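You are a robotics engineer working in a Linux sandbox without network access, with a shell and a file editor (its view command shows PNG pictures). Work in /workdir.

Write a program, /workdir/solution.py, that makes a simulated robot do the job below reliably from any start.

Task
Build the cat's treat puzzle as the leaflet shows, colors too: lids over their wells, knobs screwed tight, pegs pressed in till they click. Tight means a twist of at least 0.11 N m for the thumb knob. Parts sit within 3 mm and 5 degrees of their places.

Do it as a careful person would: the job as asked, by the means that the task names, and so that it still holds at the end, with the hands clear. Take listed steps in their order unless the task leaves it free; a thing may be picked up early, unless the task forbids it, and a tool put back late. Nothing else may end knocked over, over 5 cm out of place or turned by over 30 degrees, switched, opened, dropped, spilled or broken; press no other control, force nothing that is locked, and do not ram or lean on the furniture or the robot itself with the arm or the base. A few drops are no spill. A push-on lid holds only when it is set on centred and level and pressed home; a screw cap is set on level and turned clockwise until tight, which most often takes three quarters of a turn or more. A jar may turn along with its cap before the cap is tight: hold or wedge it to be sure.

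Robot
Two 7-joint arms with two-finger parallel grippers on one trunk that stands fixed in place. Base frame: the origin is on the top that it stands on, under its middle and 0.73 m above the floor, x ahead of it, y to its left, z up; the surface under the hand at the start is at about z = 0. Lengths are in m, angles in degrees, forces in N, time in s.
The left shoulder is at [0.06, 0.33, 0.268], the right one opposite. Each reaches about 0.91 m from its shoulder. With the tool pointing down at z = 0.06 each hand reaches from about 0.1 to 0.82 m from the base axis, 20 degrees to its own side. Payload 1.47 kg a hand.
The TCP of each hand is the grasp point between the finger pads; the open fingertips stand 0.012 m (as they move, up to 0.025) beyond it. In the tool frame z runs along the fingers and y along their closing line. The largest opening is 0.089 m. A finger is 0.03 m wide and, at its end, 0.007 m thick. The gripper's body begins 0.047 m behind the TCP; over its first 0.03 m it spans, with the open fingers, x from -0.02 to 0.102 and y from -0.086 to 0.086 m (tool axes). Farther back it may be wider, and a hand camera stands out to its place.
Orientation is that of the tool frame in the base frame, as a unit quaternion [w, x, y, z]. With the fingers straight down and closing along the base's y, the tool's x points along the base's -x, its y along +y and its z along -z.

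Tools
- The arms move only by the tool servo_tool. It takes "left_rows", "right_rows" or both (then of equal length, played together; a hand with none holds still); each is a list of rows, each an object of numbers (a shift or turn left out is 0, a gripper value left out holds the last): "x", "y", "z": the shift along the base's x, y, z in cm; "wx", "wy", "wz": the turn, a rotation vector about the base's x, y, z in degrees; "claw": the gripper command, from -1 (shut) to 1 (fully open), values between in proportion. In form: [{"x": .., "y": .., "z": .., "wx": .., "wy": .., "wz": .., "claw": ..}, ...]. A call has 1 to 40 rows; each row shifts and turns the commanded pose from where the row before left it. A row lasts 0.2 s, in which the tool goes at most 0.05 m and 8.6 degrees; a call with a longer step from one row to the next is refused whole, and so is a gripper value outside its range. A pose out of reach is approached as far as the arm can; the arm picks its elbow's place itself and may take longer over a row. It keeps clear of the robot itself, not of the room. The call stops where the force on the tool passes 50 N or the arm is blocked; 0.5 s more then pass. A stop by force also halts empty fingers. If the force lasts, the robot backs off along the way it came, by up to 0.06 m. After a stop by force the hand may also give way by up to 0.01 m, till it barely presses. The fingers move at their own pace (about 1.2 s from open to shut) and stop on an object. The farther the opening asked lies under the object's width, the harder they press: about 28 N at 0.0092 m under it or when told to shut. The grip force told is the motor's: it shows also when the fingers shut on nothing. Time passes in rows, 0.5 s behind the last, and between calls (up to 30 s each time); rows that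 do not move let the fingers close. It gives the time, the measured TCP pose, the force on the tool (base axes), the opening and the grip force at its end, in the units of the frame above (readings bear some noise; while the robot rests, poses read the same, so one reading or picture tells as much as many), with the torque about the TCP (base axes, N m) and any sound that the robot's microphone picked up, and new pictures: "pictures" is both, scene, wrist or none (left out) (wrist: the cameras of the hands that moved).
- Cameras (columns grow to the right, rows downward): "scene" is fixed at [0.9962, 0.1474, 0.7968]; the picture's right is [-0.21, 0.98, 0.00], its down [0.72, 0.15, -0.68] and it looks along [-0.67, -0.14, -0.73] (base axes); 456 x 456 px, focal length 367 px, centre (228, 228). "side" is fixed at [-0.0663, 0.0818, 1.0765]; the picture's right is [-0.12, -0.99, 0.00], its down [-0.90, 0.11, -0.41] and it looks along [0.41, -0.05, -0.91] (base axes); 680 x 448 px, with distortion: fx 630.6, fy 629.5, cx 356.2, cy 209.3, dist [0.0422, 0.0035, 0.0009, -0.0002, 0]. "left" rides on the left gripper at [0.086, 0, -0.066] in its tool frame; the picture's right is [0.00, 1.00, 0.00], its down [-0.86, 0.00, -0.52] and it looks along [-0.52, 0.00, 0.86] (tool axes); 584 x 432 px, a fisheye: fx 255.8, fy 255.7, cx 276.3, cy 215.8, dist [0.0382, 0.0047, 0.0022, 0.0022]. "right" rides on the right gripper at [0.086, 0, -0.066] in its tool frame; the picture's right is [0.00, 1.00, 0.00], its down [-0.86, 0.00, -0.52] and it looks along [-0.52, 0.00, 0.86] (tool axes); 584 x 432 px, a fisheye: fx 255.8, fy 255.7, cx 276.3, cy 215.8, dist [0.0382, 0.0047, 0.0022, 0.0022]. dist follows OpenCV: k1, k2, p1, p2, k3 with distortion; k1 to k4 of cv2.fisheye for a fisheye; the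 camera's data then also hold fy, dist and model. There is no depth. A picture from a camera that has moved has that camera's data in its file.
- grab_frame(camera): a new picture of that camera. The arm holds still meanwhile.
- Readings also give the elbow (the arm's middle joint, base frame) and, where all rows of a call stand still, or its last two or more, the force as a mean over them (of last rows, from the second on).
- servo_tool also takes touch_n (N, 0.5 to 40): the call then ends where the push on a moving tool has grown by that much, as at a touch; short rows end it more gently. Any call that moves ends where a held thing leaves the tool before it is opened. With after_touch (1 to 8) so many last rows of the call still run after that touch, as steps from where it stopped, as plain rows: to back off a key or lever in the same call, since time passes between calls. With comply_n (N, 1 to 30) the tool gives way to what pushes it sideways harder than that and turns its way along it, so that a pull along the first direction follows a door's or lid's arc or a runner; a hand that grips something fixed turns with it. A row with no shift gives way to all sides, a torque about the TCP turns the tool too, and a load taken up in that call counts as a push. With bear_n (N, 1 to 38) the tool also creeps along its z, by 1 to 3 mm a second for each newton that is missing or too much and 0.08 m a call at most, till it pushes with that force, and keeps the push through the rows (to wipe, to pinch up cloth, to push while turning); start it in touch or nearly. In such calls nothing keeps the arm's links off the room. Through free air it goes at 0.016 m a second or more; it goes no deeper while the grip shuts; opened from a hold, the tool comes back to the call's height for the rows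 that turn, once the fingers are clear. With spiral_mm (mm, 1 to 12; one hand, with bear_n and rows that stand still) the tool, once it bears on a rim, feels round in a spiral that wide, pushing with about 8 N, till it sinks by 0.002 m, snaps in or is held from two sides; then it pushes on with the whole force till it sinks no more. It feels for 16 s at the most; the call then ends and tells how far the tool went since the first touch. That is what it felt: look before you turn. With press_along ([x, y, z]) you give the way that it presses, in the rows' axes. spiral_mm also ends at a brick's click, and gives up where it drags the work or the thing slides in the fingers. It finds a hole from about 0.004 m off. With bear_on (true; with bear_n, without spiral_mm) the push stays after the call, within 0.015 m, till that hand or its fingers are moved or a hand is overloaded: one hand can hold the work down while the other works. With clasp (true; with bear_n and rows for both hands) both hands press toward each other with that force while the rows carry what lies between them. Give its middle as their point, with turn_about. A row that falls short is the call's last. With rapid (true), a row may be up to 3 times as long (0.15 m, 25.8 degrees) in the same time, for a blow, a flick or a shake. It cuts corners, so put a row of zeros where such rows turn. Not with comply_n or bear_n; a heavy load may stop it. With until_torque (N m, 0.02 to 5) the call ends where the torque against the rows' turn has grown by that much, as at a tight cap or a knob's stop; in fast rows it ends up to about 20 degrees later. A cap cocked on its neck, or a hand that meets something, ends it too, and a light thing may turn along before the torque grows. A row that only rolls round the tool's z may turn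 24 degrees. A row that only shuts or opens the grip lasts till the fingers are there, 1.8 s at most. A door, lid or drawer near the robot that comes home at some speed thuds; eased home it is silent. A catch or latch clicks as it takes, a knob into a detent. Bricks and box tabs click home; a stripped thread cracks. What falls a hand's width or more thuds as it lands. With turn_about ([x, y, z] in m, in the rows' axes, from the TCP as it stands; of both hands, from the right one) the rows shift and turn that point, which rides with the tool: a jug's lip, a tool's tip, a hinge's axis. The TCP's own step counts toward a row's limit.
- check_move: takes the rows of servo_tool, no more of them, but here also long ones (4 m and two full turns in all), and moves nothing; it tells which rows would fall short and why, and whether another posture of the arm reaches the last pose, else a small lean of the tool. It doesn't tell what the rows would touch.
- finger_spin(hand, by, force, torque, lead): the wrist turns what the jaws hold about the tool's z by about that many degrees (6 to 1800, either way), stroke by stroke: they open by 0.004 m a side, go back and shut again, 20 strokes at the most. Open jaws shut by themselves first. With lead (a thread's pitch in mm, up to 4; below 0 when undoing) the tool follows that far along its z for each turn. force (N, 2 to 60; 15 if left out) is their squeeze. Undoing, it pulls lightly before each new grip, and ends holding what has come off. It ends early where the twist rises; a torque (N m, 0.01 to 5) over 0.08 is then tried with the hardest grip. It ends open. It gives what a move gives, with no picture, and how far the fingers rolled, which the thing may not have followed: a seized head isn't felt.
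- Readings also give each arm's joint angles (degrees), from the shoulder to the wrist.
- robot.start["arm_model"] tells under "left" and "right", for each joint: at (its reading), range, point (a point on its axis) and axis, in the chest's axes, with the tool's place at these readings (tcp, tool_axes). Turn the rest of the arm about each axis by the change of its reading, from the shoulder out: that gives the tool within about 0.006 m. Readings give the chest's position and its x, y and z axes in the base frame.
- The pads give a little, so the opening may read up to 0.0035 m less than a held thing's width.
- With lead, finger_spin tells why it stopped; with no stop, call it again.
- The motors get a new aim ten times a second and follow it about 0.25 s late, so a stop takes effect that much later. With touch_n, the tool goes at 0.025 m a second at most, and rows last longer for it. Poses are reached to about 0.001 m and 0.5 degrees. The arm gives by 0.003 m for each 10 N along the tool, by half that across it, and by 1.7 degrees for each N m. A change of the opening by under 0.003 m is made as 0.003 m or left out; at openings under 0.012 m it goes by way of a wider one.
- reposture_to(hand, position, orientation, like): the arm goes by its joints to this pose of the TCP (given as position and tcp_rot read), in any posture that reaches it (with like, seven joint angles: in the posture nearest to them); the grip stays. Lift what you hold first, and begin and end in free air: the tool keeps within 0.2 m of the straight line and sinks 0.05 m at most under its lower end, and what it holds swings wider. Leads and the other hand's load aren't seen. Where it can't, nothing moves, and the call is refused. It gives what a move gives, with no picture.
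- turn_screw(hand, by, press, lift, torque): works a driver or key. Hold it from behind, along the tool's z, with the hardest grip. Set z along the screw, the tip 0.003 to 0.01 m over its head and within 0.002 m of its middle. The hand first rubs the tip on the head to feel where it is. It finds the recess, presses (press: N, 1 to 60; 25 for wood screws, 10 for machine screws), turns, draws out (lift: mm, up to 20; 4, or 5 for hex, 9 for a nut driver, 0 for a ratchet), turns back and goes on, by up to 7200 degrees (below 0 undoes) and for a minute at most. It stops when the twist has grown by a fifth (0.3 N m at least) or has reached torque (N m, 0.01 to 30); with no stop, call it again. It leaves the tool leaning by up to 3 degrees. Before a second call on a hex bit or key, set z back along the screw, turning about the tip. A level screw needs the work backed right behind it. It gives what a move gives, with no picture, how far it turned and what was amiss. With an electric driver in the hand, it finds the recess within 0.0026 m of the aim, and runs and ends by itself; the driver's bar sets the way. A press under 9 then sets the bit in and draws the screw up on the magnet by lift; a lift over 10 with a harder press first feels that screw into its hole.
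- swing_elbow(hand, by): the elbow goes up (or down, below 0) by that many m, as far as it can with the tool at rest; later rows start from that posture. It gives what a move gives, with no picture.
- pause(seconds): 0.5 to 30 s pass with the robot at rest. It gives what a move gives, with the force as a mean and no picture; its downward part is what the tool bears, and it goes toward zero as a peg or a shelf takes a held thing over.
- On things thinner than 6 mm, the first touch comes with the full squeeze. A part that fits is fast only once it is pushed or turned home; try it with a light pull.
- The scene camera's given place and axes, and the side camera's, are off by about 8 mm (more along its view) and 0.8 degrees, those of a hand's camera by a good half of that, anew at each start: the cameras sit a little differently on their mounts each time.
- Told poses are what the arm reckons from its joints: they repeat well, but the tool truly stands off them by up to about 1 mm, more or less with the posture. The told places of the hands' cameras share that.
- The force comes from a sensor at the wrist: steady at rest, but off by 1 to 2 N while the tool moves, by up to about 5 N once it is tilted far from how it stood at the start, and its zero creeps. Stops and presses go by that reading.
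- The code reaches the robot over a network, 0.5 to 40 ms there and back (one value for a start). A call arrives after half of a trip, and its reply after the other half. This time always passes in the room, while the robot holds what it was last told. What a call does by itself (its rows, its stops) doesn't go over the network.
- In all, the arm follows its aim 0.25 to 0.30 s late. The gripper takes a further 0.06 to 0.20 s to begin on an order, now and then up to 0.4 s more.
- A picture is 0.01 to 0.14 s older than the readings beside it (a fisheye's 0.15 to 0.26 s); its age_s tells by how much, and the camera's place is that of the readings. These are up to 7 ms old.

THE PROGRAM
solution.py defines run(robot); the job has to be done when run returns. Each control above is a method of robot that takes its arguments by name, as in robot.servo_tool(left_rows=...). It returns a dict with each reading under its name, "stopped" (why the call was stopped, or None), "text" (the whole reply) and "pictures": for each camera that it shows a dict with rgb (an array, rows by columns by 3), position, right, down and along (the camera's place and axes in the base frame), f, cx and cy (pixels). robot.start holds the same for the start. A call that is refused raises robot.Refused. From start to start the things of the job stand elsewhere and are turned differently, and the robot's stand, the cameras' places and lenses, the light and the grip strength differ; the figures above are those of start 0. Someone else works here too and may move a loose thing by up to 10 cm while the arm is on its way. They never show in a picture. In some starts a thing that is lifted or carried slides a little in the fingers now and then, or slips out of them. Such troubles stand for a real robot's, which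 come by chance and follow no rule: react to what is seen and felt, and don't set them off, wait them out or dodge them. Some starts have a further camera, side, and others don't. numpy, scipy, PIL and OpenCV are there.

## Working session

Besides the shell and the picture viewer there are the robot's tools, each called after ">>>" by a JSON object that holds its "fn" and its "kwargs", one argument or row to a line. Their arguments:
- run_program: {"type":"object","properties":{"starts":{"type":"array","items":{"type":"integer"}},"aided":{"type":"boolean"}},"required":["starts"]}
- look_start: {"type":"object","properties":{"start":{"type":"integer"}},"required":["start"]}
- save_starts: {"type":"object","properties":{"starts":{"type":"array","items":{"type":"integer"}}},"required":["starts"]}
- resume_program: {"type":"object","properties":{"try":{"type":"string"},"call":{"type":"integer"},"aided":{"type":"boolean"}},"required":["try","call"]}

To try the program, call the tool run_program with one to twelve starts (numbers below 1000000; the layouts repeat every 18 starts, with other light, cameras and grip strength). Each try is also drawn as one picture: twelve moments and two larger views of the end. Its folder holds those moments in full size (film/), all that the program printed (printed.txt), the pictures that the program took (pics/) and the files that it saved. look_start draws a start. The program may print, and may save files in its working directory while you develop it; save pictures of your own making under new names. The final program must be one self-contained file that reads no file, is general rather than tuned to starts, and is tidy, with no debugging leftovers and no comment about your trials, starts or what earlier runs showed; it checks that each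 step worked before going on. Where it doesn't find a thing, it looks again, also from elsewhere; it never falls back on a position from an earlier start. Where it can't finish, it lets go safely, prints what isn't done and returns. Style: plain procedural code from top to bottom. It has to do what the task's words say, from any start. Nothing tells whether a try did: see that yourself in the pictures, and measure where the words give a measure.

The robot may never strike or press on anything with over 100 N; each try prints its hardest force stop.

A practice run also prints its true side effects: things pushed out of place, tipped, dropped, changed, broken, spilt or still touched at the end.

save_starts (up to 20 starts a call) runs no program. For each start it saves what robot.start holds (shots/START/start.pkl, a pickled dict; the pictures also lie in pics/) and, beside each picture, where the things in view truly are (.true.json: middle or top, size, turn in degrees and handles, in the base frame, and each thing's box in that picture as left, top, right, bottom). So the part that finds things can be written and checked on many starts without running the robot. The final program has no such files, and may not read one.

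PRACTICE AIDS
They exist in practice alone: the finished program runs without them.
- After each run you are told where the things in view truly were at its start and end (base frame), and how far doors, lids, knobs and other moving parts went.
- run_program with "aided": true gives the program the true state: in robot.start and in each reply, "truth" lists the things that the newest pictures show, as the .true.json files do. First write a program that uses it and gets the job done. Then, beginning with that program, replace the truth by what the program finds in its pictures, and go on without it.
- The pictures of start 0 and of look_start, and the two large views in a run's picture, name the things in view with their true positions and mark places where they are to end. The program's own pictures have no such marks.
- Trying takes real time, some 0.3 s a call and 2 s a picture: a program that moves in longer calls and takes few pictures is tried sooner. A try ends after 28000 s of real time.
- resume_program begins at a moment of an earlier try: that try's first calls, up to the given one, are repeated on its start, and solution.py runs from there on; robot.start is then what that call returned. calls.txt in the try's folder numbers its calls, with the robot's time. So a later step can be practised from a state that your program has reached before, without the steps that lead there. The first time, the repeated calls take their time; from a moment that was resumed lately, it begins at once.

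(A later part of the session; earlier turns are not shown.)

```bash
cd /workdir/w && cat src/20_cam.py src/30_scene.py
```

```text
# ---------------------------------------------------------------- cameras

def as_view(hand, picture):
    """A hand camera's picture, with the hands' poses and openings and the camera's pose that follows from them."""
    view = dict(picture, hand=hand, hands={name: (tool_pose(name), opening_of(name)) for name in HANDS})
    return mounted(view, state["mount"][hand])


def mounted(view, mount):
    """The view with its camera off its nominal place by a shift and a turn in the camera's own axes."""
    nominal = chained(view["hands"][view["hand"]][0], (CAMERA_IN_TOOL, CAMERA_TURN))
    return dict(view, pose=chained(nominal, nudged((np.zeros(3), np.eye(3)), mount)))


def shoot(hand):
    command("pause", seconds=0.6)
    return as_view(hand, command("grab_frame", camera=hand)["pictures"][hand])


def fisheye_gain(view, angle):
    return np.polyval(np.r_[view["dist"][::-1], 1.0], angle ** 2)


def pixels_of(view, points):
    local = (np.asarray(points) - view["pose"][0]) @ view["pose"][1]
    radius = np.hypot(local[..., 0], local[..., 1]) + 1e-12
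    angle = np.arctan2(radius, local[..., 2])
    scale = (angle * fisheye_gain(view, angle) / radius)[..., None]
    return local[..., :2] * scale * [view["f"], view["fy"]] + [view["cx"], view["cy"]]


def rays_of(view, pixels):
    flat = (np.asarray(pixels, float) - [view["cx"], view["cy"]]) / [view["f"], view["fy"]]
    radius = np.linalg.norm(flat, axis=-1, keepdims=True) + 1e-12
    angle = radius
    for _ in range(6):
        angle = radius / fisheye_gain(view, angle)
    return np.concatenate([flat / radius * np.sin(angle), np.cos(angle)], -1) @ view["pose"][1].T


def points_at_height(view, pixels, z):
    rays = rays_of(view, pixels)
    return view["pose"][0] + rays * ((z - view["pose"][0][2]) / np.minimum(rays[..., 2:], -1e-3))


def paint_hull(mask, view, points, value=1):
    """Fills the outline of those points that lie before the camera."""
    points = points[unit(points - view["pose"][0]) @ view["pose"][1][:, 2] > 0.1]
    if len(points) > 2:
        cv2.fillConvexPoly(mask, cv2.convexHull(np.round(pixels_of(view, points)).astype(np.int32)), value)


def open_pixels(view, margin=3, parts=()):
    """The pixels inside the lens circle that neither the camera's own hand nor the given parts hide."""
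    height, width = view["rgb"].shape[:2]
    rows, columns = np.mgrid[:height, :width]
    hidden = (np.hypot(columns - view["cx"], rows - view["cy"]) > 1.1 * view["f"]).astype(np.uint8)
    tool, opening = view["hands"][view["hand"]]
    for low, high in hand_boxes(opening)[:11]:
        paint_hull(hidden, view, placed(tool, box_points(low, high, 0.02)))
    for part in parts:
        for _, points in KINDS[part["kind"]]["pieces"]:
            paint_hull(hidden, view, placed(part["pose"], points))
    hidden[[0, -1]] = 1
    hidden[:, [0, -1]] = 1
    return cv2.dilate(hidden, np.ones((2 * margin + 1,) * 2, np.uint8)) == 0


def sampled(image, pixels):
    """The image at these pixels, interpolated; 0 outside."""
    if not pixels.size:
        return np.zeros(pixels.shape[:-1] + image.shape[2:], np.float32)
    grid = pixels.astype(np.float32).reshape(len(pixels), -1, 2)
    values = cv2.remap(np.asarray(image, np.float32), grid, None, cv2.INTER_LINEAR)
    return values.reshape(pixels.shape[:-1] + image.shape[2:])


def edges_near(image, pixels, normals, reach):
    """Where the image rises most steeply along each normal, how steeply, and whether within reach."""
    offsets = np.arange(-reach - 0.5, reach + 0.51, 0.5)
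    profile = sampled(image, pixels[:, None] + offsets[:, None] * normals[:, None])
    slope = profile[:, 2:] - profile[:, :-2]
    best = slope.argmax(1)
    inner = np.clip(best, 1, slope.shape[1] - 2)
    before, peak, after = (slope[np.arange(len(best)), inner + k] for k in (-1, 0, 1))
    fine = np.clip(0.5 * (before - after) / np.minimum(before - 2 * peak + after, -1e-9), -1, 1)
    return pixels + (offsets[inner + 1] + 0.5 * fine)[:, None] * normals, peak, best == inner


def looking_at(target, distance, yaw, pitch):
    """The tool's pose that puts the target in the middle of its camera's picture."""
    rotation = pointing(yaw, pitch)
    return np.asarray(target) - rotation @ (CAMERA_IN_TOOL + distance * CAMERA_AXIS), rotation


# ---------------------------------------------------------------- wooden plates with holes: the base and the rack

def rim_of(centre, half, shape):
    """Points on the rim of an opening, and the directions from there onto the wood."""
    if shape == "round":
        outward = ring(1.0, count=24)
        return outward * half + [*centre, 0], outward
    half = np.r_[np.ones(2) * half, 0]
    sides = ring(1.0, count=4).round()
    along = np.linspace(-0.7, 0.7, 6) if half[1] < 0.05 else np.linspace(-0.9, 0.9, 30)
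    points = [(side + s * np.cross(UP, side)) * half + [*centre, 0] for side in sides for s in along]
    return np.array(points), np.repeat(sides, len(along), 0)


def rims_of(plate):
    rims = [rim_of(*opening) for opening in plate[1]]
    points, outward = rim_of((0, 0), plate[0], "square")
    rims.append((points, -outward))
    return np.vstack([rim[0] for rim in rims]), np.vstack([rim[1] for rim in rims])


def wood_at(plate, xy):
    """1 where a point in the plane of the plate's top lies on its wood, else 0."""
    wood = (np.abs(xy) < plate[0]).all(-1)
    for centre, half, shape in plate[1]:
        wood &= np.linalg.norm(xy - centre, ord=2 if shape == "round" else np.inf, axis=-1) > half
    return wood.astype(np.float32)


def detail_of(image, weight, blur=6):
    """The image less its local mean, where it has weight."""
    mean = cv2.GaussianBlur(image * weight, (0, 0), blur) / (cv2.GaussianBlur(weight, (0, 0), blur) + 1e-3)
    return (image - mean) * weight


def match_plate(view, plate, centre, span, yaws, heights):
    """The pose at which the plate's pattern of holes best matches the picture, and how well."""
    cell = 0.002
    redness = np.log(view["rgb"][..., 0] + 12.0)
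    usable = open_pixels(view, margin=10)
    reach = np.arange(-96, 97) * cell
    local = np.stack(np.meshgrid(reach, reach, indexing="ij"), -1)
    patterns = []
    for yaw in yaws:
        xy = local @ turn(0, 0, yaw)[:2, :2]
        patterns.append(detail_of(wood_at(plate, xy), (np.abs(xy) < plate[0] + 0.008).all(-1).astype(np.float32)))
    wide = np.arange(-96 - int(span / cell), 97 + int(span / cell)) * cell
    best = (None, -1.0)
    for z in heights:
        grid = np.stack(np.meshgrid(centre[0] + wide, centre[1] + wide, [z], indexing="ij"), -1)[:, :, 0]
        pixels = pixels_of(view, grid)
        detail = np.tanh(3 * detail_of(sampled(redness, pixels), sampled(usable, pixels)))
        for yaw, pattern in zip(yaws, patterns):
            scores = cv2.matchTemplate(detail, pattern, cv2.TM_CCORR) / (pattern ** 2).sum()
            i, j = np.unravel_index(scores.argmax(), scores.shape)
            if scores[i, j] > best[1]:
                best = ((grid[i + 96, j + 96], turn(0, 0, yaw)), float(scores[i, j]))
    return best


def rim_edges(view, pose, rims, reach, usable):
    """The rim points that show as an edge in the picture: (points, their pixels, the edges' normals)."""
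    points, outward = rims
    pixels = pixels_of(view, placed(pose, points))
    along = unit(pixels_of(view, placed(pose, points + 1e-4 * np.cross(outward, UP))) - pixels)
    normals = along[:, ::-1] * [1, -1]
    normals *= np.sign(((pixels_of(view, placed(pose, points + 1e-4 * outward)) - pixels) * normals).sum(1))[:, None]
    red = cv2.GaussianBlur(view["rgb"][..., 0].astype(np.float32), (0, 0), 0.7)
    found, slope, within = edges_near(red, pixels, normals, reach)
    keep = within & (slope > 1 + 0.05 * sampled(red, found + 2 * normals)) & (sampled(usable, pixels) > 0.99)
    return points[keep], found[keep], normals[keep]


def rim_errors(view, pose, edges):
    points, found, normals = edges
    return ((pixels_of(view, placed(pose, points)) - found) * normals).sum(1)


def fit_rims(views, pose, rims, usable, reaches, stiffness):
    """Moves the pose till the rims lie on the pictures' edges; gives it and, for each picture, the edges that agree."""
    def errors(change):
        misses = [rim_errors(view, nudged(pose, change), found) for view, found in zip(views, edges)]
        return np.concatenate(misses + [change * stiffness])

    change = np.zeros(6)
    for reach in reaches:
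        edges = [rim_edges(view, nudged(pose, change), rims, reach, mask) for view, mask in zip(views, usable)]
        change = least_squares(errors, change, loss="cauchy", f_scale=max(0.3, reach / 6), x_scale=1e-3, max_nfev=25).x
    pose = nudged(pose, change)
    return pose, [tuple(column[np.abs(rim_errors(view, pose, found)) < 0.7] for column in found)
                  for view, found in zip(views, edges)]


def fit_mount(hand, sightings):
    """Solves for the camera's place on its hand, and for the base's pose as this arm reckons it."""
    def errors(values):
        pose = nudged(state["base"], values[6:])
        misses = [rim_errors(mounted(view, values[:6]), pose, edges) for view, edges in sightings]
        return np.concatenate(misses + [values[:6] * 20, values[9:11] * 1000])

    fit = least_squares(errors, np.zeros(12), loss="soft_l1", f_scale=0.3, x_scale=1e-3)
    state["mount"][hand] = fit.x[:6]
    return nudged(state["base"], fit.x[6:]), float(np.median(np.abs(fit.fun)))


def sight_base(view):
    """The base's rims in a picture from a camera that may not be calibrated yet, or None."""
    (position, rotation), yaw = state["base"], heading(state["base"][1][:, 0])
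    pose, score = match_plate(view, BASE, position, 0.03, yaw + np.arange(-3, 3.1, 1.5),
                             position[2] + np.arange(-0.012, 0.0121, 0.004))
    pose, (edges,) = fit_rims([view], pose, rims_of(BASE), [open_pixels(view, margin=14)], (6, 4, 3, 2), 10)
    return (pose, edges) if len(edges[0]) > 150 else None


# ---------------------------------------------------------------- keeping clear of things

def solid(pose, centre, half, is_round=False):
    """A box, or a cylinder about z, with its middle at a point of the given frame."""
    return (placed(pose, np.array(centre, float)), pose[1]), np.array(half, float), is_round


def distance_to(body, points):
    (position, rotation), half, is_round = body
    local = (points - position) @ rotation
    if is_round:
        over = np.c_[np.hypot(local[:, 0], local[:, 1]) - half[0], np.abs(local[:, 2]) - half[2]]
    else:
        over = np.abs(local) - half
    return np.linalg.norm(np.maximum(over, 0), axis=1) + np.minimum(over.max(1), 0)


def ground():
    """What parts may lie on: the table, the mat and the base."""
    return [solid(state["board"], (0, 0, -MAT_THICKNESS - 0.1), (3, 3, 0.1)),
            solid(state["board"], (0, 0, -0.05), (*MAT_HALF, 0.05)),
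            solid(state["base"], (0, 0, -0.05), (*BASE[0], 0.05))]


def fixtures():
    """The racks, the leaflet, the gear beside the board, the camera pole and the arms' own columns."""
    board, room = state["board"], (np.zeros(3), np.eye(3))
    leaflet = chained(board, (LEAFLET_FOOT, turn(0, LEAFLET_LEAN, 0)))
    bodies = [solid(board, RACK_TOP - [0, 0, 0.02], (*RACK[0], 0.02)),
              solid(board, STAND_TOP - [0, 0, 0.02], (*STAND_HALF, 0.02)),
              solid(leaflet, (0.05, 0, 0.153), (0.05, 0.213, 0.155)),
              solid(board, (0.35, 0, 0.07), (0.05, 0.212, 0.09)),
              solid(board, (-0.17, 0.70, 0), (0.17, 0.25, 0.08)),
              solid(board, (0.10, 0.85, 0), (0.15, 0.30, 0.25)),
              solid(board, (-0.08, -0.62, 0), (0.11, 0.14, 0.05)),
              solid(room, (0, 0, 0.4), (0.06, 0.06, 0.4), True)]
    bodies += [solid(state["base"], (*xy, 0), (0.005, 0.005, STUD_HEIGHT), True) for xy in STUDS]
    for hand in HANDS:
        x, y, z = state["shoulder"][hand]
        bodies += [solid(room, (x, y, 0), (0.065, 0.065, 0.02), True), solid(room, (x, y, 0), (0.048, 0.048, z), True),
                   solid(room, (x, y, z), (0.08, 0.08, 0.08), True)]
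    return bodies


def solids_of(part):
    return [solid(part["pose"], *body) for body in KINDS[part["kind"]]["solids"]]


def obstacles(*ignored):
    """The fixtures and all parts that are not in a hand, but for the ignored ones."""
    skipped = [*ignored, *state["held"].values()]
    return fixtures() + [body for part in state["parts"] if not any(part is other for other in skipped)
                         for body in solids_of(part)]


def hand_solids(tool, opening):
    return [solid(tool, (low + high) / 2, np.abs(high - low) / 2) for low, high in hand_boxes(opening)]


def surroundings(hand, *ignored):
    """All that a hand has to keep clear of; till the parts are found, also wherever they might be."""
    other = OTHER[hand]
    bodies = ground() + obstacles(*ignored) + hand_solids(tool_pose(other), opening_of(other))
    if other in state["held"]:
        bodies += solids_of(state["held"][other])
    if not state["surveyed"]:
        bodies.append(solid(state["board"], (0, 0, 0), (1, 1, TALLEST_LOOSE)))
    return bodies


@functools.lru_cache(maxsize=64)
def hand_points(opening):
    boxes = hand_boxes(opening)
    return np.vstack([box_points(low, high, 0.006 if k < 4 else 0.014 if k < 14 else 0.03)
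                      for k, (low, high) in enumerate(boxes)])


def clearance(points, bodies, enough=0.05):
    """The least distance between the points and the bodies, up to what is enough."""
    low, high = points.min(0) - enough, points.max(0) + enough
    least = enough
    for body in bodies:
        extent = np.abs(body[0][1]) @ body[1]
        if (body[0][0] + extent > low).all() and (body[0][0] - extent < high).all():
            least = min(least, distance_to(body, points).min())
    return least


def moving_points(hand, opening=None):
    """The hand, as it is or opened this far, and what it holds, in the tool frame."""
    points = hand_points(opening_of(hand))
    if opening is not None:
        points = np.vstack([points, hand_points(opening)])
    part = state["held"].get(hand)
    if part is not None:
        points = np.vstack([points, placed(part["grip"], KINDS[part["kind"]]["outline"])])
    return points


def along(poses, step=0.02, swing=10.0):
    """Closely spaced poses on the straight lines through the given ones."""
    for start, end in zip(poses, poses[1:]):
        shift, rotation = end[0] - start[0], turn_between(start[1], end[1])
        count = 1 + int(max(np.linalg.norm(shift) / step, np.linalg.norm(rotation) / swing))
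        for share in np.arange(1, count + 1) / count:
            yield start[0] + share * shift, turn(share * rotation) @ start[1]


def route(hand, goal, opening):
    """The lowest clear way to the goal, up, over and down: its least room and its poses."""
    start, joints = tool_pose(hand), reading(hand, "joint angles")
    points, bodies = moving_points(hand, opening), surroundings(hand)
    lowest = min(start[0][2], goal[0][2])
    best = (-np.inf, None)
    for height in np.arange(lowest, max(0.36, lowest + 0.01), 0.015):
        first, last = (shifted(pose, UP * max(0.0, height - pose[0][2])) for pose in (start, goal))
        if best[0] > 0.005 and min(posture_room(hand, first), posture_room(hand, last)) < 0:
            break
        over = [first, *winding(hand, first, last, joints)]
        room = ROUTE_ROOM
        for pose in itertools.chain([first, last], along(over)):
            room = min(room, clearance(placed(pose, points), bodies, ROUTE_ROOM))
            if room <= best[0] + 0.001:
                break
        else:
            best = (room, over + [goal])
        if best[0] > ROUTE_ROOM - 0.001:
            break
    return best


def go(hand, goal, opening=None):
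    """Follows the route to the goal, by touch if it is tight; tells why it stopped early, or None."""
    room, poses = route(hand, goal, opening)
    step, swing = (0.025, 7.0) if hand in state["held"] else (0.04, 8.0)
    care = {} if room > 0.002 else {"touch_n": 2 * TOUCH}
    return move(hand, *poses, step=step, swing=swing, opening=opening, **care)


def travel(hand, goal, opening=None):
    """Takes the hand to the goal, if need be from a fresh posture; tells whether it got there."""
    if not go(hand, goal, opening) and not near(hand, goal):
        park(hand)
        go(hand, goal, opening)
    return near(hand, goal)


def posture_room(hand, pose):
    """How far the tightest joint stays from its end at this pose, in the usual posture."""
    joints = easy_joints(hand, pose)
    return -90.0 if joints is None else joint_room(hand, joints)


def effort(hand, pose):
    """How far the arm's joints have to turn to get to the pose."""
    joints = easy_joints(hand, pose)
    return np.inf if joints is None else float(np.abs(joints - reading(hand, "joint angles")).max())


def park(hand):
    """Takes the hand out of the other's way, to its own end of the board, with the arm in its usual posture."""
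    goal = (state["shoulder"][hand] * [1, 1, 0] + [0.34, 0.10 * SIDE[hand], 0.30], pointing(180))
    if not near(hand, goal, 0.02, 10):
        go(hand, goal)
    if effort(hand, goal) > 70 and tool_pose(hand)[0][2] > 0.2:
        x, y, z, w = Rotation.from_matrix(goal[1]).as_quat()
        with contextlib.suppress(state["robot"].Refused):
            command("reposture_to", hand=hand, position=goal[0].tolist(), orientation=[w, x, y, z],
                    like=easy_joints(hand, goal).tolist())


def hidden_from(position, target, bodies):
    sight = np.linspace(position, target + unit(position - target) * 0.015, 40)
    return clearance(sight, bodies, 0.01) < 0.003


def viewpoints(hand, target, distance, ignored=(), pitches=(-20, 0, 15), apart_from=None):
    """Clear poses from which the hand's camera sees the target, the handiest first."""
    points, bodies, screens = moving_points(hand), surroundings(hand), obstacles(*ignored)
    options = []
    for yaw, pitch in itertools.product(range(0, 360, 30), pitches):
        pose = looking_at(target, distance, yaw, pitch)
        camera = placed(pose, CAMERA_IN_TOOL)
        if clearance(placed(pose, points), bodies, 0.02) >= 0.02 and posture_room(hand, pose) > 8:
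            cost = effort(hand, pose) + 300 * hidden_from(camera, np.asarray(target), screens)
            if apart_from is not None:
                parallax = angle_between(camera - target, placed(apart_from, CAMERA_IN_TOOL) - target)
                cost += 0.5 * turn_apart(pose, apart_from) + 12 * max(0.0, 35 - parallax)
            options.append((cost, pose))
    return [pose for _, pose in sorted(options, key=lambda option: option[0])]


# ---------------------------------------------------------------- finding the base and the board

def find_base(views):
    """Sets the base's rough pose from the picture that shows it best; tells whether one does."""
    heights = [MAT_THICKNESS + BASE_THICKNESS]
    matches = [match_plate(view, BASE, (0.4, 0.0), 0.3, np.arange(0, 360, 4), heights) for view in views]
    pose, score = max(matches, key=lambda match: match[1])
    state["base"] = pose
    state["board"] = shifted(pose, -UP * BASE_THICKNESS)
    return score > 0.4


def calibrate(hand):
    """Looks at the base from several sides to find where the hand's camera really sits.

    Gives the base's pose as this arm reckons it and the pictures, or None.
    """
    sightings = []
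    tours = [(0, -22, 0.26), (50, 18, 0.27), (100, -25, 0.22), (170, -12, 0.25), (110, 20, 0.28), (60, -10, 0.22),
             (20, 5, 0.28), (140, -15, 0.28)]
    for yaw, pitch, distance in tours:
        yaw = SIDE[hand] * yaw + heading(state["base"][1][:, 0])
        pose = looking_at(state["base"][0], distance, yaw, pitch)
        if posture_room(hand, pose) > 5 and travel(hand, pose):
            view = shoot(hand)
            sighting = sight_base(view)
            if sighting is not None:
                sightings.append((view, sighting[1]))
        if len(sightings) >= 5:
            pose, error = fit_mount(hand, sightings)
            if error < 0.3:
                return pose, [mounted(view, state["mount"][hand]) for view, _ in sightings]
    return None


def find_board(hand):
    """Sets the board's pose from its peg rack; tells whether the rack was seen."""
    guess = placed(state["board"], RACK_TOP)
    yaw = heading(state["base"][1][:, 0])
    for distance in (0.26, 0.34):
        for pose in viewpoints(hand, guess, distance, pitches=(-20,))[:3]:
            if not travel(hand, pose):
                continue
            view = shoot(hand)
            rack, score = match_plate(view, RACK, guess, 0.12, yaw + np.arange(-30, 31, 2), [guess[2]])
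            rack, (edges,) = fit_rims([view], rack, rims_of(RACK), [open_pixels(view)], (4, 3, 2),
                                      np.array([0, 0, 3e3, 1e5, 1e5, 0]))
            if score > 0.4 and len(edges[0]) > 100:
                state["board"] = chained((rack[0] * [1, 1, 0] + guess * UP, rack[1]), (-RACK_TOP, np.eye(3)))
                return True
    return False


def begin(robot):
    start = robot.start
    state.clear()
    state.update({"robot": robot, "reading": start, "parts": [], "held": {}, "surveyed": False,
                  "lost at": None, "heard": "", "faults": (robot.Refused, ValueError, cv2.error),
                  "balance": {hand: (0.0, 0.0, 130.0) for hand in HANDS},
                  "mount": {hand: np.zeros(6) for hand in HANDS},
                  "chest": (np.array(start["chest position"]), np.array(start["chest axes"]).T)})
    state["shoulder"] = {hand: arm_at(hand, np.zeros(7))[1][0] for hand in HANDS}
```

```bash
cd /workdir/w && cat src/40_parts.py src/45_find.py
```

```text
# ---------------------------------------------------------------- seeing the parts

def mat_pixels(view):
    """Pixels that show the mat, but for the few on parts that lie there."""
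    grid = box_points((*(0.015 - MAT_HALF), 0.001), (*(MAT_HALF - 0.015), 0.001), 0.01)
    points = placed(state["board"], grid)
    points = points[np.linalg.norm(points - view["pose"][0], axis=1) < 0.4]
    pixels = pixels_of(view, points[in_sight(view, points, ground()[2:] + fixtures()[:3])])
    return pixels[sampled(open_pixels(view), pixels) > 0.9]


def tints_of(view):
    """For each colour, how surely each pixel shows it (0 to 255). The blue mat sets the white balance."""
    if "tints" not in view:
        smooth = cv2.GaussianBlur(view["rgb"].astype(np.float32), (0, 0), 0.8) + 3
        r, b, light = np.log(smooth[..., 0] / smooth[..., 1]), np.log(smooth[..., 2] / smooth[..., 1]), smooth.mean(2)
        mat = mat_pixels(view)
        if len(mat) > 300:
            state["balance"][view["hand"]] = (np.median(sampled(r, mat)) + 0.2, np.median(sampled(b, mat)) - 0.165,
                                              np.percentile(sampled(light, mat), 75))
        red_cast, blue_cast, level = state["balance"][view["hand"]]
        r, b, light = r - red_cast, b - blue_cast, light / level
        rules = {"teal": (np.interp(light, (0.8, 1.4), (-0.45, -0.13)) - r, 0.04 - 0.2 * r - abs(b), 0.16 - abs(b)),
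                 "green": (-0.14 - r, -0.23 - b),
                 "orange": (r - 0.40, -0.30 - b, r + 0.32 * b - 0.2, light - 0.3),
                 "red": (r - 0.42, b + 0.22, 0.42 - b),
                 "yellow": (-0.33 - r - b, r + 0.16, 0.02 - 0.32 * b - r, -0.28 - b),
                 "blue": (b - 0.25, -0.04 - r, b + 0.6 * r - 0.11),
                 "purple": (b - 0.2, r - 0.02, b - 0.7 * r),
                 "white": (0.1 - abs(r), 0.1 - abs(b), (light - 0.42) / 3),
                 "brown": (r - 0.1, 0.02 - b, 0.56 - r, 1.5 * (r + 0.6 * b - 0.07), (0.95 - light) / 3),
                 "wood": (r - 0.04, -0.1 - b, 0.38 - r, b + 0.65)}
        view["tints"] = {name: np.clip(128 + 2040 * np.minimum.reduce(rule), 0, 255).astype(np.uint8)
                         for name, rule in rules.items()}
        view["glare"] = np.clip(10 * (smooth.max(2) - 235), 0, 204).astype(np.uint8)
        view["soft"] = cv2.GaussianBlur(view["rgb"].astype(np.float32), (0, 0), 0.6)
    return view["tints"]


def crosses(body, origin, points):
    """Whether the line of sight from the origin to each point passes through the body."""
    (position, rotation), half, is_round = body
    half = half - 0.0008
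    start, ray = (origin - position) @ rotation, (points - origin) @ rotation + 1e-12
    first, second = (-half - start) / ray, (half - start) / ray
    enter, leave = np.minimum(first, second).max(1), np.maximum(first, second).min(1)
    if is_round:
        square = (ray[:, :2] ** 2).sum(1)
        middle = -(ray[:, :2] @ start[:2]) / square
        spread = np.sqrt(np.maximum(middle ** 2 - (start[:2] @ start[:2] - half[0] ** 2) / square, 0))
        enter, leave = np.maximum(enter, middle - spread), np.minimum(leave, middle + spread)
    return np.maximum(enter, 0) < np.minimum(leave, 1)


def screens_for(view, part):
    """What can stand between the camera and the part, which may be another guess at a known one."""
    origin, middle = view["pose"][0], middle_of(part)
    unsure = [other for other in state["parts"]
              if other.get("doubted") or other["kind"] == part["kind"] and apart(other, part) < 0.017]
    bodies = ground()[1:] + obstacles(*unsure)
    for hand, (tool, opening) in view["hands"].items():
        boxes = hand_solids(tool, opening + 0.002)[:11 if hand == view["hand"] else None]
        bodies += [(pose, half + 0.001, False) for pose, half, _ in boxes]
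    sight = np.linspace(origin, middle, 16)
    return [body for body in bodies if distance_to(body, sight).min() < 0.07]


def in_sight(view, points, screens):
    pixels = pixels_of(view, points)
    seen = (np.linalg.norm(pixels - [view["cx"], view["cy"]], axis=1) < 1.1 * view["f"])
    seen &= ((pixels > 3) & (pixels < np.array(view["rgb"].shape[1::-1]) - 4)).all(1)
    for body in screens:
        seen &= ~crosses(body, view["pose"][0], points)
    return seen


def contour_of(view, part, screens):
    """The part's visible outlines and hole rims, as (colour, is a hole, points, outward normals)."""
    kind, pose = KINDS[part["kind"]], part["pose"]
    loops = [(colour, False, points) for colour, points in kind["pieces"]]
    if (view["pose"][0] - middle_of(part)) @ pose[1][:, 2] > 0.03:
        loops += [(None, True, ring(radius) + centre) for centre, radius in kind["holes"]]
    screens = screens + solids_of(part)
    contour = []
    for colour, is_hole, points in loops:
        pixels = pixels_of(view, placed(pose, points))
        hull = cv2.convexHull(pixels.astype(np.float32), returnPoints=False)[:, 0]
        hull = np.r_[hull, hull[0]]
        length = np.r_[0, np.cumsum(np.linalg.norm(np.diff(pixels[hull], axis=0), axis=1))]
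        stops = np.linspace(0, length[-1], int(np.clip(length[-1] / 3, 10, 90)), endpoint=False)
        here, ahead = (np.stack([np.interp(stops + s, length, points[hull, k]) for k in range(3)], -1)
                       for s in (0.1, 0.3))
        normals = unit(pixels_of(view, placed(pose, ahead)) - pixels_of(view, placed(pose, here)))[:, ::-1] * [1, -1]
        seen = in_sight(view, placed(pose, here), screens)
        contour.append((colour or part["colour"], is_hole, here[seen], normals[seen] * (-1 if is_hole else 1)))
    return [loop for loop in contour if len(loop[2])]


def edge_profiles(view, part, screens, offsets):
    """The contour's points, pixels and normals, and along each normal the slope and its trust as the part's edge."""
    tints, wider, found = tints_of(view), np.arange(offsets[0] - 2.5, offsets[-1] + 2.6, 0.5), []
    for colour, is_hole, points, normals in contour_of(view, part, screens):
        pixels = pixels_of(view, placed(part["pose"], points))
        lines = pixels[:, None] + wider[:, None] * normals[:, None]
        shades = sampled(view["soft"], lines)
        tint = np.maximum(sampled(tints[colour], lines), sampled(view["glare"], lines) * (colour in GLOSSY)) / 255
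        change = (shades[:, 2:] - shades[:, :-2])[:, 4:-4]
        slope = np.maximum(-change.sum(2), 0) / 1.7 if is_hole else np.linalg.norm(change, axis=2)
        contrast = np.tanh(slope / (3 + 0.1 * shades[:, 5:-5].mean(2)))
        inside, outside = np.maximum(tint[:, :-10], tint[:, 2:-8]), np.minimum(tint[:, 8:-2], tint[:, 10:])
        trust = contrast * (0.25 + 0.75 * inside) * (1 if is_hole else 1 - 0.6 * outside)
        found.append((points, pixels, normals, slope, trust))
    return [np.concatenate(column) for column in zip(*found)]


def common_shift(normals, trust, offsets):
    """How far along each normal the edge lies for that shift of the whole contour which suits most."""
    steps = np.arange(offsets[1], offsets[-1])
    shifts = np.stack(np.meshgrid(steps, steps), -1).reshape(-1, 2)
    shifts = shifts[np.linalg.norm(shifts, axis=1) <= offsets[-2]]
    broad = cv2.GaussianBlur(trust.astype(np.float32), (13, 1), 2.0)
    columns = np.round(2 * (shifts @ normals.T - offsets[0])).astype(int)
    support = broad[np.arange(len(normals)), columns].sum(1) * (1 - 0.1 * (shifts ** 2).sum(1) / offsets[-1] ** 2)
    return normals @ shifts[support.argmax()]


def contour_edges(view, part, screens, reach):
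    """For each contour point the best edge along its normal: (points, edge pixels, normals, trust)."""
    offsets = np.arange(-reach - 0.5, reach + 0.6, 0.5)
    profiles = edge_profiles(view, part, screens, offsets)
    if not profiles:
        return np.zeros((0, 3)), np.zeros((0, 2)), np.zeros((0, 2)), np.zeros(0)
    points, pixels, normals, slope, trust = profiles
    trust = trust * (slope >= np.roll(slope, 1, 1)) * (slope >= np.roll(slope, -1, 1))
    trust[:, [0, -1]] = 0
    expected = common_shift(normals, trust, offsets)[:, None] if reach > 3 else 0
    best = (trust * np.exp(-0.5 * ((offsets - expected) / 3) ** 2))[:, 1:-1].argmax(1) + 1
    rows = np.arange(len(best))
    before, peak, after = (slope[rows, best + k] for k in (-1, 0, 1))
    fine = np.clip(0.5 * (before - after) / np.minimum(before - 2 * peak + after, -1e-9), -1, 1)
    return points, pixels + (offsets[best] + 0.5 * fine)[:, None] * normals, normals, trust[rows, best]


def middle_of(part):
    return placed(part["pose"], KINDS[part["kind"]]["middle"])


def apart(first, second):
    return np.linalg.norm(middle_of(first) - middle_of(second))


def fitted(part, views, reaches=(8, 5, 3, 2), slack=(0.02, 0.02, 0.02, 30, 30, 30), axes=(UPRIGHT, UPRIGHT)):
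    """The part moved till its contour lies on the pictures' edges, with the share that does as its score.

    slack tells how far its middle may be off and it may be turned, along the first and about the second axes.
    """
    middle = KINDS[part["kind"]]["middle"]
    start = (middle_of(part), part["pose"][1])
    stiffness = 1.5 / np.r_[slack[:3], np.radians(slack[3:])]
    screens = [screens_for(view, part) for view in views]

    def pose_for(change):
        return chained(nudged(start, np.r_[axes[0] @ change[:3], axes[1] @ change[3:]]), (-middle, np.eye(3)))

    def misses(change):
        return np.concatenate([rim_errors(view, pose_for(change), found[:3]) for view, found in zip(views, edges)])

    change = np.zeros(6)
    for reach in reaches:
        edges = [contour_edges(view, dict(part, pose=pose_for(change)), bodies, reach)
                 for view, bodies in zip(views, screens)]
        trust = np.concatenate([found[3] for found in edges])
        for _ in range(4):
            errors = misses(change)
            slopes = np.stack([(misses(change + step) - errors) / 1e-5 for step in 1e-5 * np.eye(6)], 1)
            weights = trust ** 2 / (1 + (errors / (0.25 * reach)) ** 2)
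            change = change - np.linalg.solve(slopes.T @ (weights[:, None] * slopes) + np.diag(stiffness ** 2),
                                              slopes.T @ (weights * errors) + stiffness ** 2 * change)
    agree = trust * np.exp(-0.5 * misses(change) ** 2)
    scores = [share.sum() / (len(share) + 10) for share in np.split(agree, np.cumsum([len(e[3]) for e in edges])[:-1])]
    return dict(part, pose=pose_for(change), score=float(agree.sum() / (len(agree) + 10)), scores=scores)


def turned(part, rotation):
    """The part turned about the middle of its coloured body, in its own axes."""
    heart = KINDS[part["kind"]]["heart"]
    return dict(part, pose=chained(part["pose"], (heart - rotation @ heart, rotation)))


def score_of(fit):
    return fit["score"]


def best_fit(part, views):
    """The best fit of the part and of those turns of it that look alike; a poor one may be of a part that leans."""
    turns = [UPRIGHT] + KINDS[part["kind"]]["alike"]
    if abs(part["pose"][1][2, 2]) < 0.7:
        turns += [rotation @ ON_HEAD for rotation in turns]
    best = max((fitted(turned(part, rotation), views, slack=(0.02, 0.02, 0.004, 10, 10, 30)) for rotation in turns),
               key=score_of)
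    while len(views) > 1 and best["score"] < GOOD_SCORE:
        leaning = max((fitted(turned(best, turn(tilt)), views) for tilt in [np.zeros(3), *25 * np.eye(3), *-25 * np.eye(3)]),
                      key=score_of)
        if leaning["score"] < best["score"] + 0.04:
            break
        best = leaning
    return best


def levelled(part):
    """The rotation nearest to the part's at which it stands or lies level."""
    rotation = part["pose"][1]
    axis = rotation[:, 2]
    if abs(axis[2]) > 0.7 or not KINDS[part["kind"]]["solids"][0][2]:
        axis = rotation[:, np.abs(rotation[2]).argmax()]
        goal = np.sign(axis[2]) * UP
    else:
        goal = unit(axis * [1, 1, 0])
    normal = np.cross(axis, goal)
    return turn(np.degrees(np.arcsin(np.linalg.norm(normal))) * unit(normal)) @ rotation


def resting(kind, rotation, spot):
    """The pose of a part that is turned so and rests with its middle over a spot on the floor."""
    shape = KINDS[kind]
    return spot - rotation @ shape["middle"] * [1, 1, 0] - UP * (shape["outline"] @ rotation.T)[:, 2].min(), rotation


def fitted_across(part, view, axes, slack=(0.003, 0.003, 0.3, 0.3, 0.3)):
    """The part fitted to one picture, which tells its place across the line of sight but not its distance.

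    The line of sight lies near the plane of the first and third of the axes. slack tells how far the part
    may be off across it, in and out of that plane, and turned about each axis.
    """
    sight = unit(middle_of(part) - view["pose"][0])
    across = unit(np.cross(axes[:, 1], sight))
    return fitted(part, [view], (8, 4, 3, 2), (*slack[:2], 0.00005, *slack[2:]),
                  (np.array([across, np.cross(sight, across), sight]).T, axes))


def share_seen(view, part):
    points = placed(part["pose"], KINDS[part["kind"]]["outline"])
    return in_sight(view, points, screens_for(view, part)).mean()


# ---------------------------------------------------------------- finding the parts

def floor_under(point):
    """The height of the table, the mat or the base under the point."""
    tops = [(body[0][0][2] + body[1][2], body) for body in ground()]
    return max(top for top, body in tops if distance_to(body, np.array([[*point[:2], top - 0.001]]))[0] < 0)


def leans_at(point):
    """The tilts that a part may have here: none, or outward over an edge of the mat nearby."""
    local = placed(inverse(state["board"]), point)[:2]
    leans = [np.eye(3)]
    for k in np.flatnonzero(np.abs(np.abs(local) - MAT_HALF) < 0.03):
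        leans.append(turn(15 * np.sign(local[k]) * np.cross(UP, state["board"][1][:, k])))
    return leans


def paint_body(mask, view, part, value=1):
    for _, points in KINDS[part["kind"]]["body"]:
        paint_hull(mask, view, placed(part["pose"], points), value)


def overlap(view, part, mask, usable):
    """How well the part's coloured body covers a mask, where the picture is usable."""
    drawn = np.zeros(mask.shape, np.uint8)
    paint_body(drawn, view, part)
    x, y, width, height = cv2.boundingRect(drawn)
    window = np.s_[max(y - 5, 0):y + height + 5, max(x - 5, 0):x + width + 5]
    drawn, mask = (drawn[window] > 0) & usable[window], mask[window] > 0
    return (drawn & mask).sum() / ((drawn | mask).sum() + 20)


def guesses_at(view, pixel, kind, colour, rest, yaws):
    """The ways in which such a part could rest with the middle of its coloured body at this pixel."""
    shape = KINDS[kind]
    height = (rest @ shape["heart"])[2] - (shape["outline"] @ rest.T)[:, 2].min()
    spot = points_at_height(view, pixel, state["board"][0][2] + height)
    for k, lean in enumerate(leans_at(spot)):
        floor = state["board"][0][2] - 0.002 if k else floor_under(spot)
        for yaw in yaws:
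            rotation = lean @ turn(0, 0, yaw) @ rest
            position = points_at_height(view, pixel, floor + height) - rotation @ shape["heart"]
            yield {"kind": kind, "colour": colour, "pose": (position, rotation)}


def varied(guesses, count):
    """The first few guesses whose orientations differ clearly."""
    chosen = []
    for guess in guesses:
        if len(chosen) < count and all(turn_apart(guess["pose"], other["pose"]) > 14 for other in chosen):
            chosen.append(guess)
    return chosen


def in_work_area(point):
    x, y, _ = placed(inverse(state["board"]), point)
    return -MAT_HALF[0] - 0.09 < x < MAT_HALF[0] + 0.19 and -MAT_HALF[1] - 0.2 < y < MAT_HALF[1] + 0.09


def merit(part):
    return part["score"] + 0.3 * part["cover"]


def candidates_in(view, kind, colour, fallen):
    """Unknown parts of this kind and colour that the picture shows; fallen ones may lie in any way."""
    shape, usable = KINDS[kind], open_pixels(view)
    mask = (np.any([tints_of(view)[tint or colour] > 128 for tint, _ in shape["body"]], 0) & usable).astype(np.uint8)
    mask = cv2.morphologyEx(cv2.morphologyEx(mask, cv2.MORPH_OPEN, np.ones((2, 2))), cv2.MORPH_CLOSE, np.ones((3, 3)))
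    for part in state["parts"]:
        if not part.get("doubted"):
            paint_body(mask, view, part, 0)
    mask = cv2.morphologyEx(mask, cv2.MORPH_OPEN, np.ones((3, 3)))
    _, labels, stats, centres = cv2.connectedComponentsWithStats(mask)
    standing = fixtures()[2:4] + fixtures()[7:]
    found = []
    for k in 1 + np.argsort(-stats[1:, cv2.CC_STAT_AREA])[:25]:
        spot = points_at_height(view, centres[k], state["board"][0][2] + shape["height"] / 3)
        distance = np.linalg.norm(spot - view["pose"][0])
        size = stats[k, cv2.CC_STAT_AREA] * (distance / view["f"]) ** 2 / shape["area"]
        if not (0.15 < size < 4 and distance < 0.5 and in_work_area(spot) and in_sight(view, spot[None], standing)[0]):
            continue
        blob = np.argwhere(labels == k)[:, ::-1].astype(float)
        spread = np.linalg.svd(blob - centres[k], full_matrices=False)
        lengthwise = spread[2][0] * spread[1][0] / np.sqrt(len(blob))
        seeds = [centres[k]] + ([centres[k] + lengthwise, centres[k] - lengthwise] if size > 1.3 else [])
        fits = []
        for rest in shape["rests"][:None if fallen else 1]:
            guesses = [guess for seed in seeds for guess in guesses_at(view, seed, kind, colour, *rest)]
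            for guess in guesses:
                guess["cover"] = overlap(view, guess, mask, usable)
            guesses = sorted((guess for guess in guesses if guess["cover"] > 0.2), key=lambda guess: -guess["cover"])
            fits += [fitted(guess, [view], (8, 4, 2), (0.02, 0.02, 0.002, 4, 4, 30))
                     for guess in varied(guesses, 12 if kind == "drum" else 6)]
        for fit in fits:
            fit["cover"] = overlap(view, fit, mask, usable)
        found += sorted(fits, key=merit)[-1:]
    return [part for part in found if part["cover"] > 0.3 and part["score"] > 0.2]


def loose_parts(kind, colour):
    return [part for part in state["parts"] if (part["kind"], part["colour"]) == (kind, colour) and "seat" not in part]


def forget(part):
    state["parts"] = [other for other in state["parts"] if other is not part]


def missing(kind, colour):
    sure = [part for part in state["parts"] if (part["kind"], part["colour"]) == (kind, colour)
            and not part.get("doubted")]
    return KINDS[kind]["colours"].count(colour) - len(sure)


def convincing(fit):
    return fit["score"] > LEAST_SCORE and min(sorted(fit["scores"])[-2:]) > 0.7 * LEAST_SCORE


def take_stock(views, fallen=False):
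    """Looks for all missing parts in the pictures, and enters those that fit in two of them or more."""
    for kind, colour in dict.fromkeys((kind, colour) for kind in KINDS for colour in KINDS[kind]["colours"]):
        if missing(kind, colour) <= 0:
            continue
        doubted = [part for part in loose_parts(kind, colour) if part.get("doubted")]
        guesses = sorted((part for view in views for part in candidates_in(view, kind, colour, fallen)),
                         key=merit, reverse=True)
        seen, fits = [], []
        for part in [dict(part, cover=0.3) for part in doubted] + guesses:
            if len(seen) < 8 and sum(apart(part, other) < 0.015 for other in seen) < 2 + len(doubted):
                seen.append(part)
                showing = sorted((view for view in views if share_seen(view, part) > 0.5),
                                 key=lambda view: np.linalg.norm(view["pose"][0] - middle_of(part)))
                fits += [best_fit(part, showing[:3])] if len(showing) > 1 else []
        for fit in sorted(fits, key=merit, reverse=True):
            taken = any(apart(fit, part) < 0.015 for part in state["parts"] if not part.get("doubted"))
            if missing(kind, colour) > 0 and convincing(fit) and not taken:
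                doubted.sort(key=lambda part: apart(part, fit))
                if doubted:
                    forget(doubted.pop(0))
                state["parts"].append({key: fit[key] for key in ("kind", "colour", "pose", "score")})


def doubt(part):
    """Marks a part that is not where it was seen last."""
    part["doubted"] = True
    state["lost at"] = middle_of(part)


def notice(view, but):
    """Checks the other loose parts near the camera against a new picture, and doubts those that have gone."""
    for part in state["parts"]:
        if "seat" in part or part is but or part.get("doubted") or part["score"] < GOOD_SCORE:
            continue
        if np.linalg.norm(middle_of(part) - view["pose"][0]) < 0.3 and share_seen(view, part) > 0.7:
            if fitted(part, [view], (4, 2), (0.002, 0.002, 0.001, 3, 3, 5))["score"] < 0.6 * LEAST_SCORE:
                doubt(part)


def look_at(hand, target, distance, **options):
    """A picture of the target from a handy viewpoint, or None."""
    for farther, pitches in ((0.0, options.pop("pitches", (-20, 0, 15))), (0.06, (-35, -10, 25)), (0.14, (-35, 0, 25))):
        for pose in viewpoints(hand, target, distance + farther, pitches=pitches, **options)[:3]:
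            if travel(hand, pose):
                return shoot(hand)
    return None


def tour(hand):
    """Pictures of the hand's end of the board."""
    spots = [(-0.12, 0.22), (-0.06, 0.40), (0.13, 0.38), (0.10, 0.20)]
    views = [look_at(hand, placed(state["board"], (x, SIDE[hand] * y, 0)), 0.27, pitches=(-25,)) for x, y in spots]
    return [view for view in views if view is not None]


def survey():
    """Calibrates both cameras and finds the board and the parts; tells whether that worked."""
    views = []
    for hand in HANDS:
        park(OTHER[hand])
        calibration = calibrate(hand)
        if calibration is None:
            return False
        state["base"], pictures = calibration
        state["board"] = shifted(state["base"], -UP * BASE_THICKNESS)
        if hand == "right" and not find_board(hand):
            return False
        views += pictures[::2] + tour(hand)
    take_stock(views)
    state["surveyed"] = True
    return True
```

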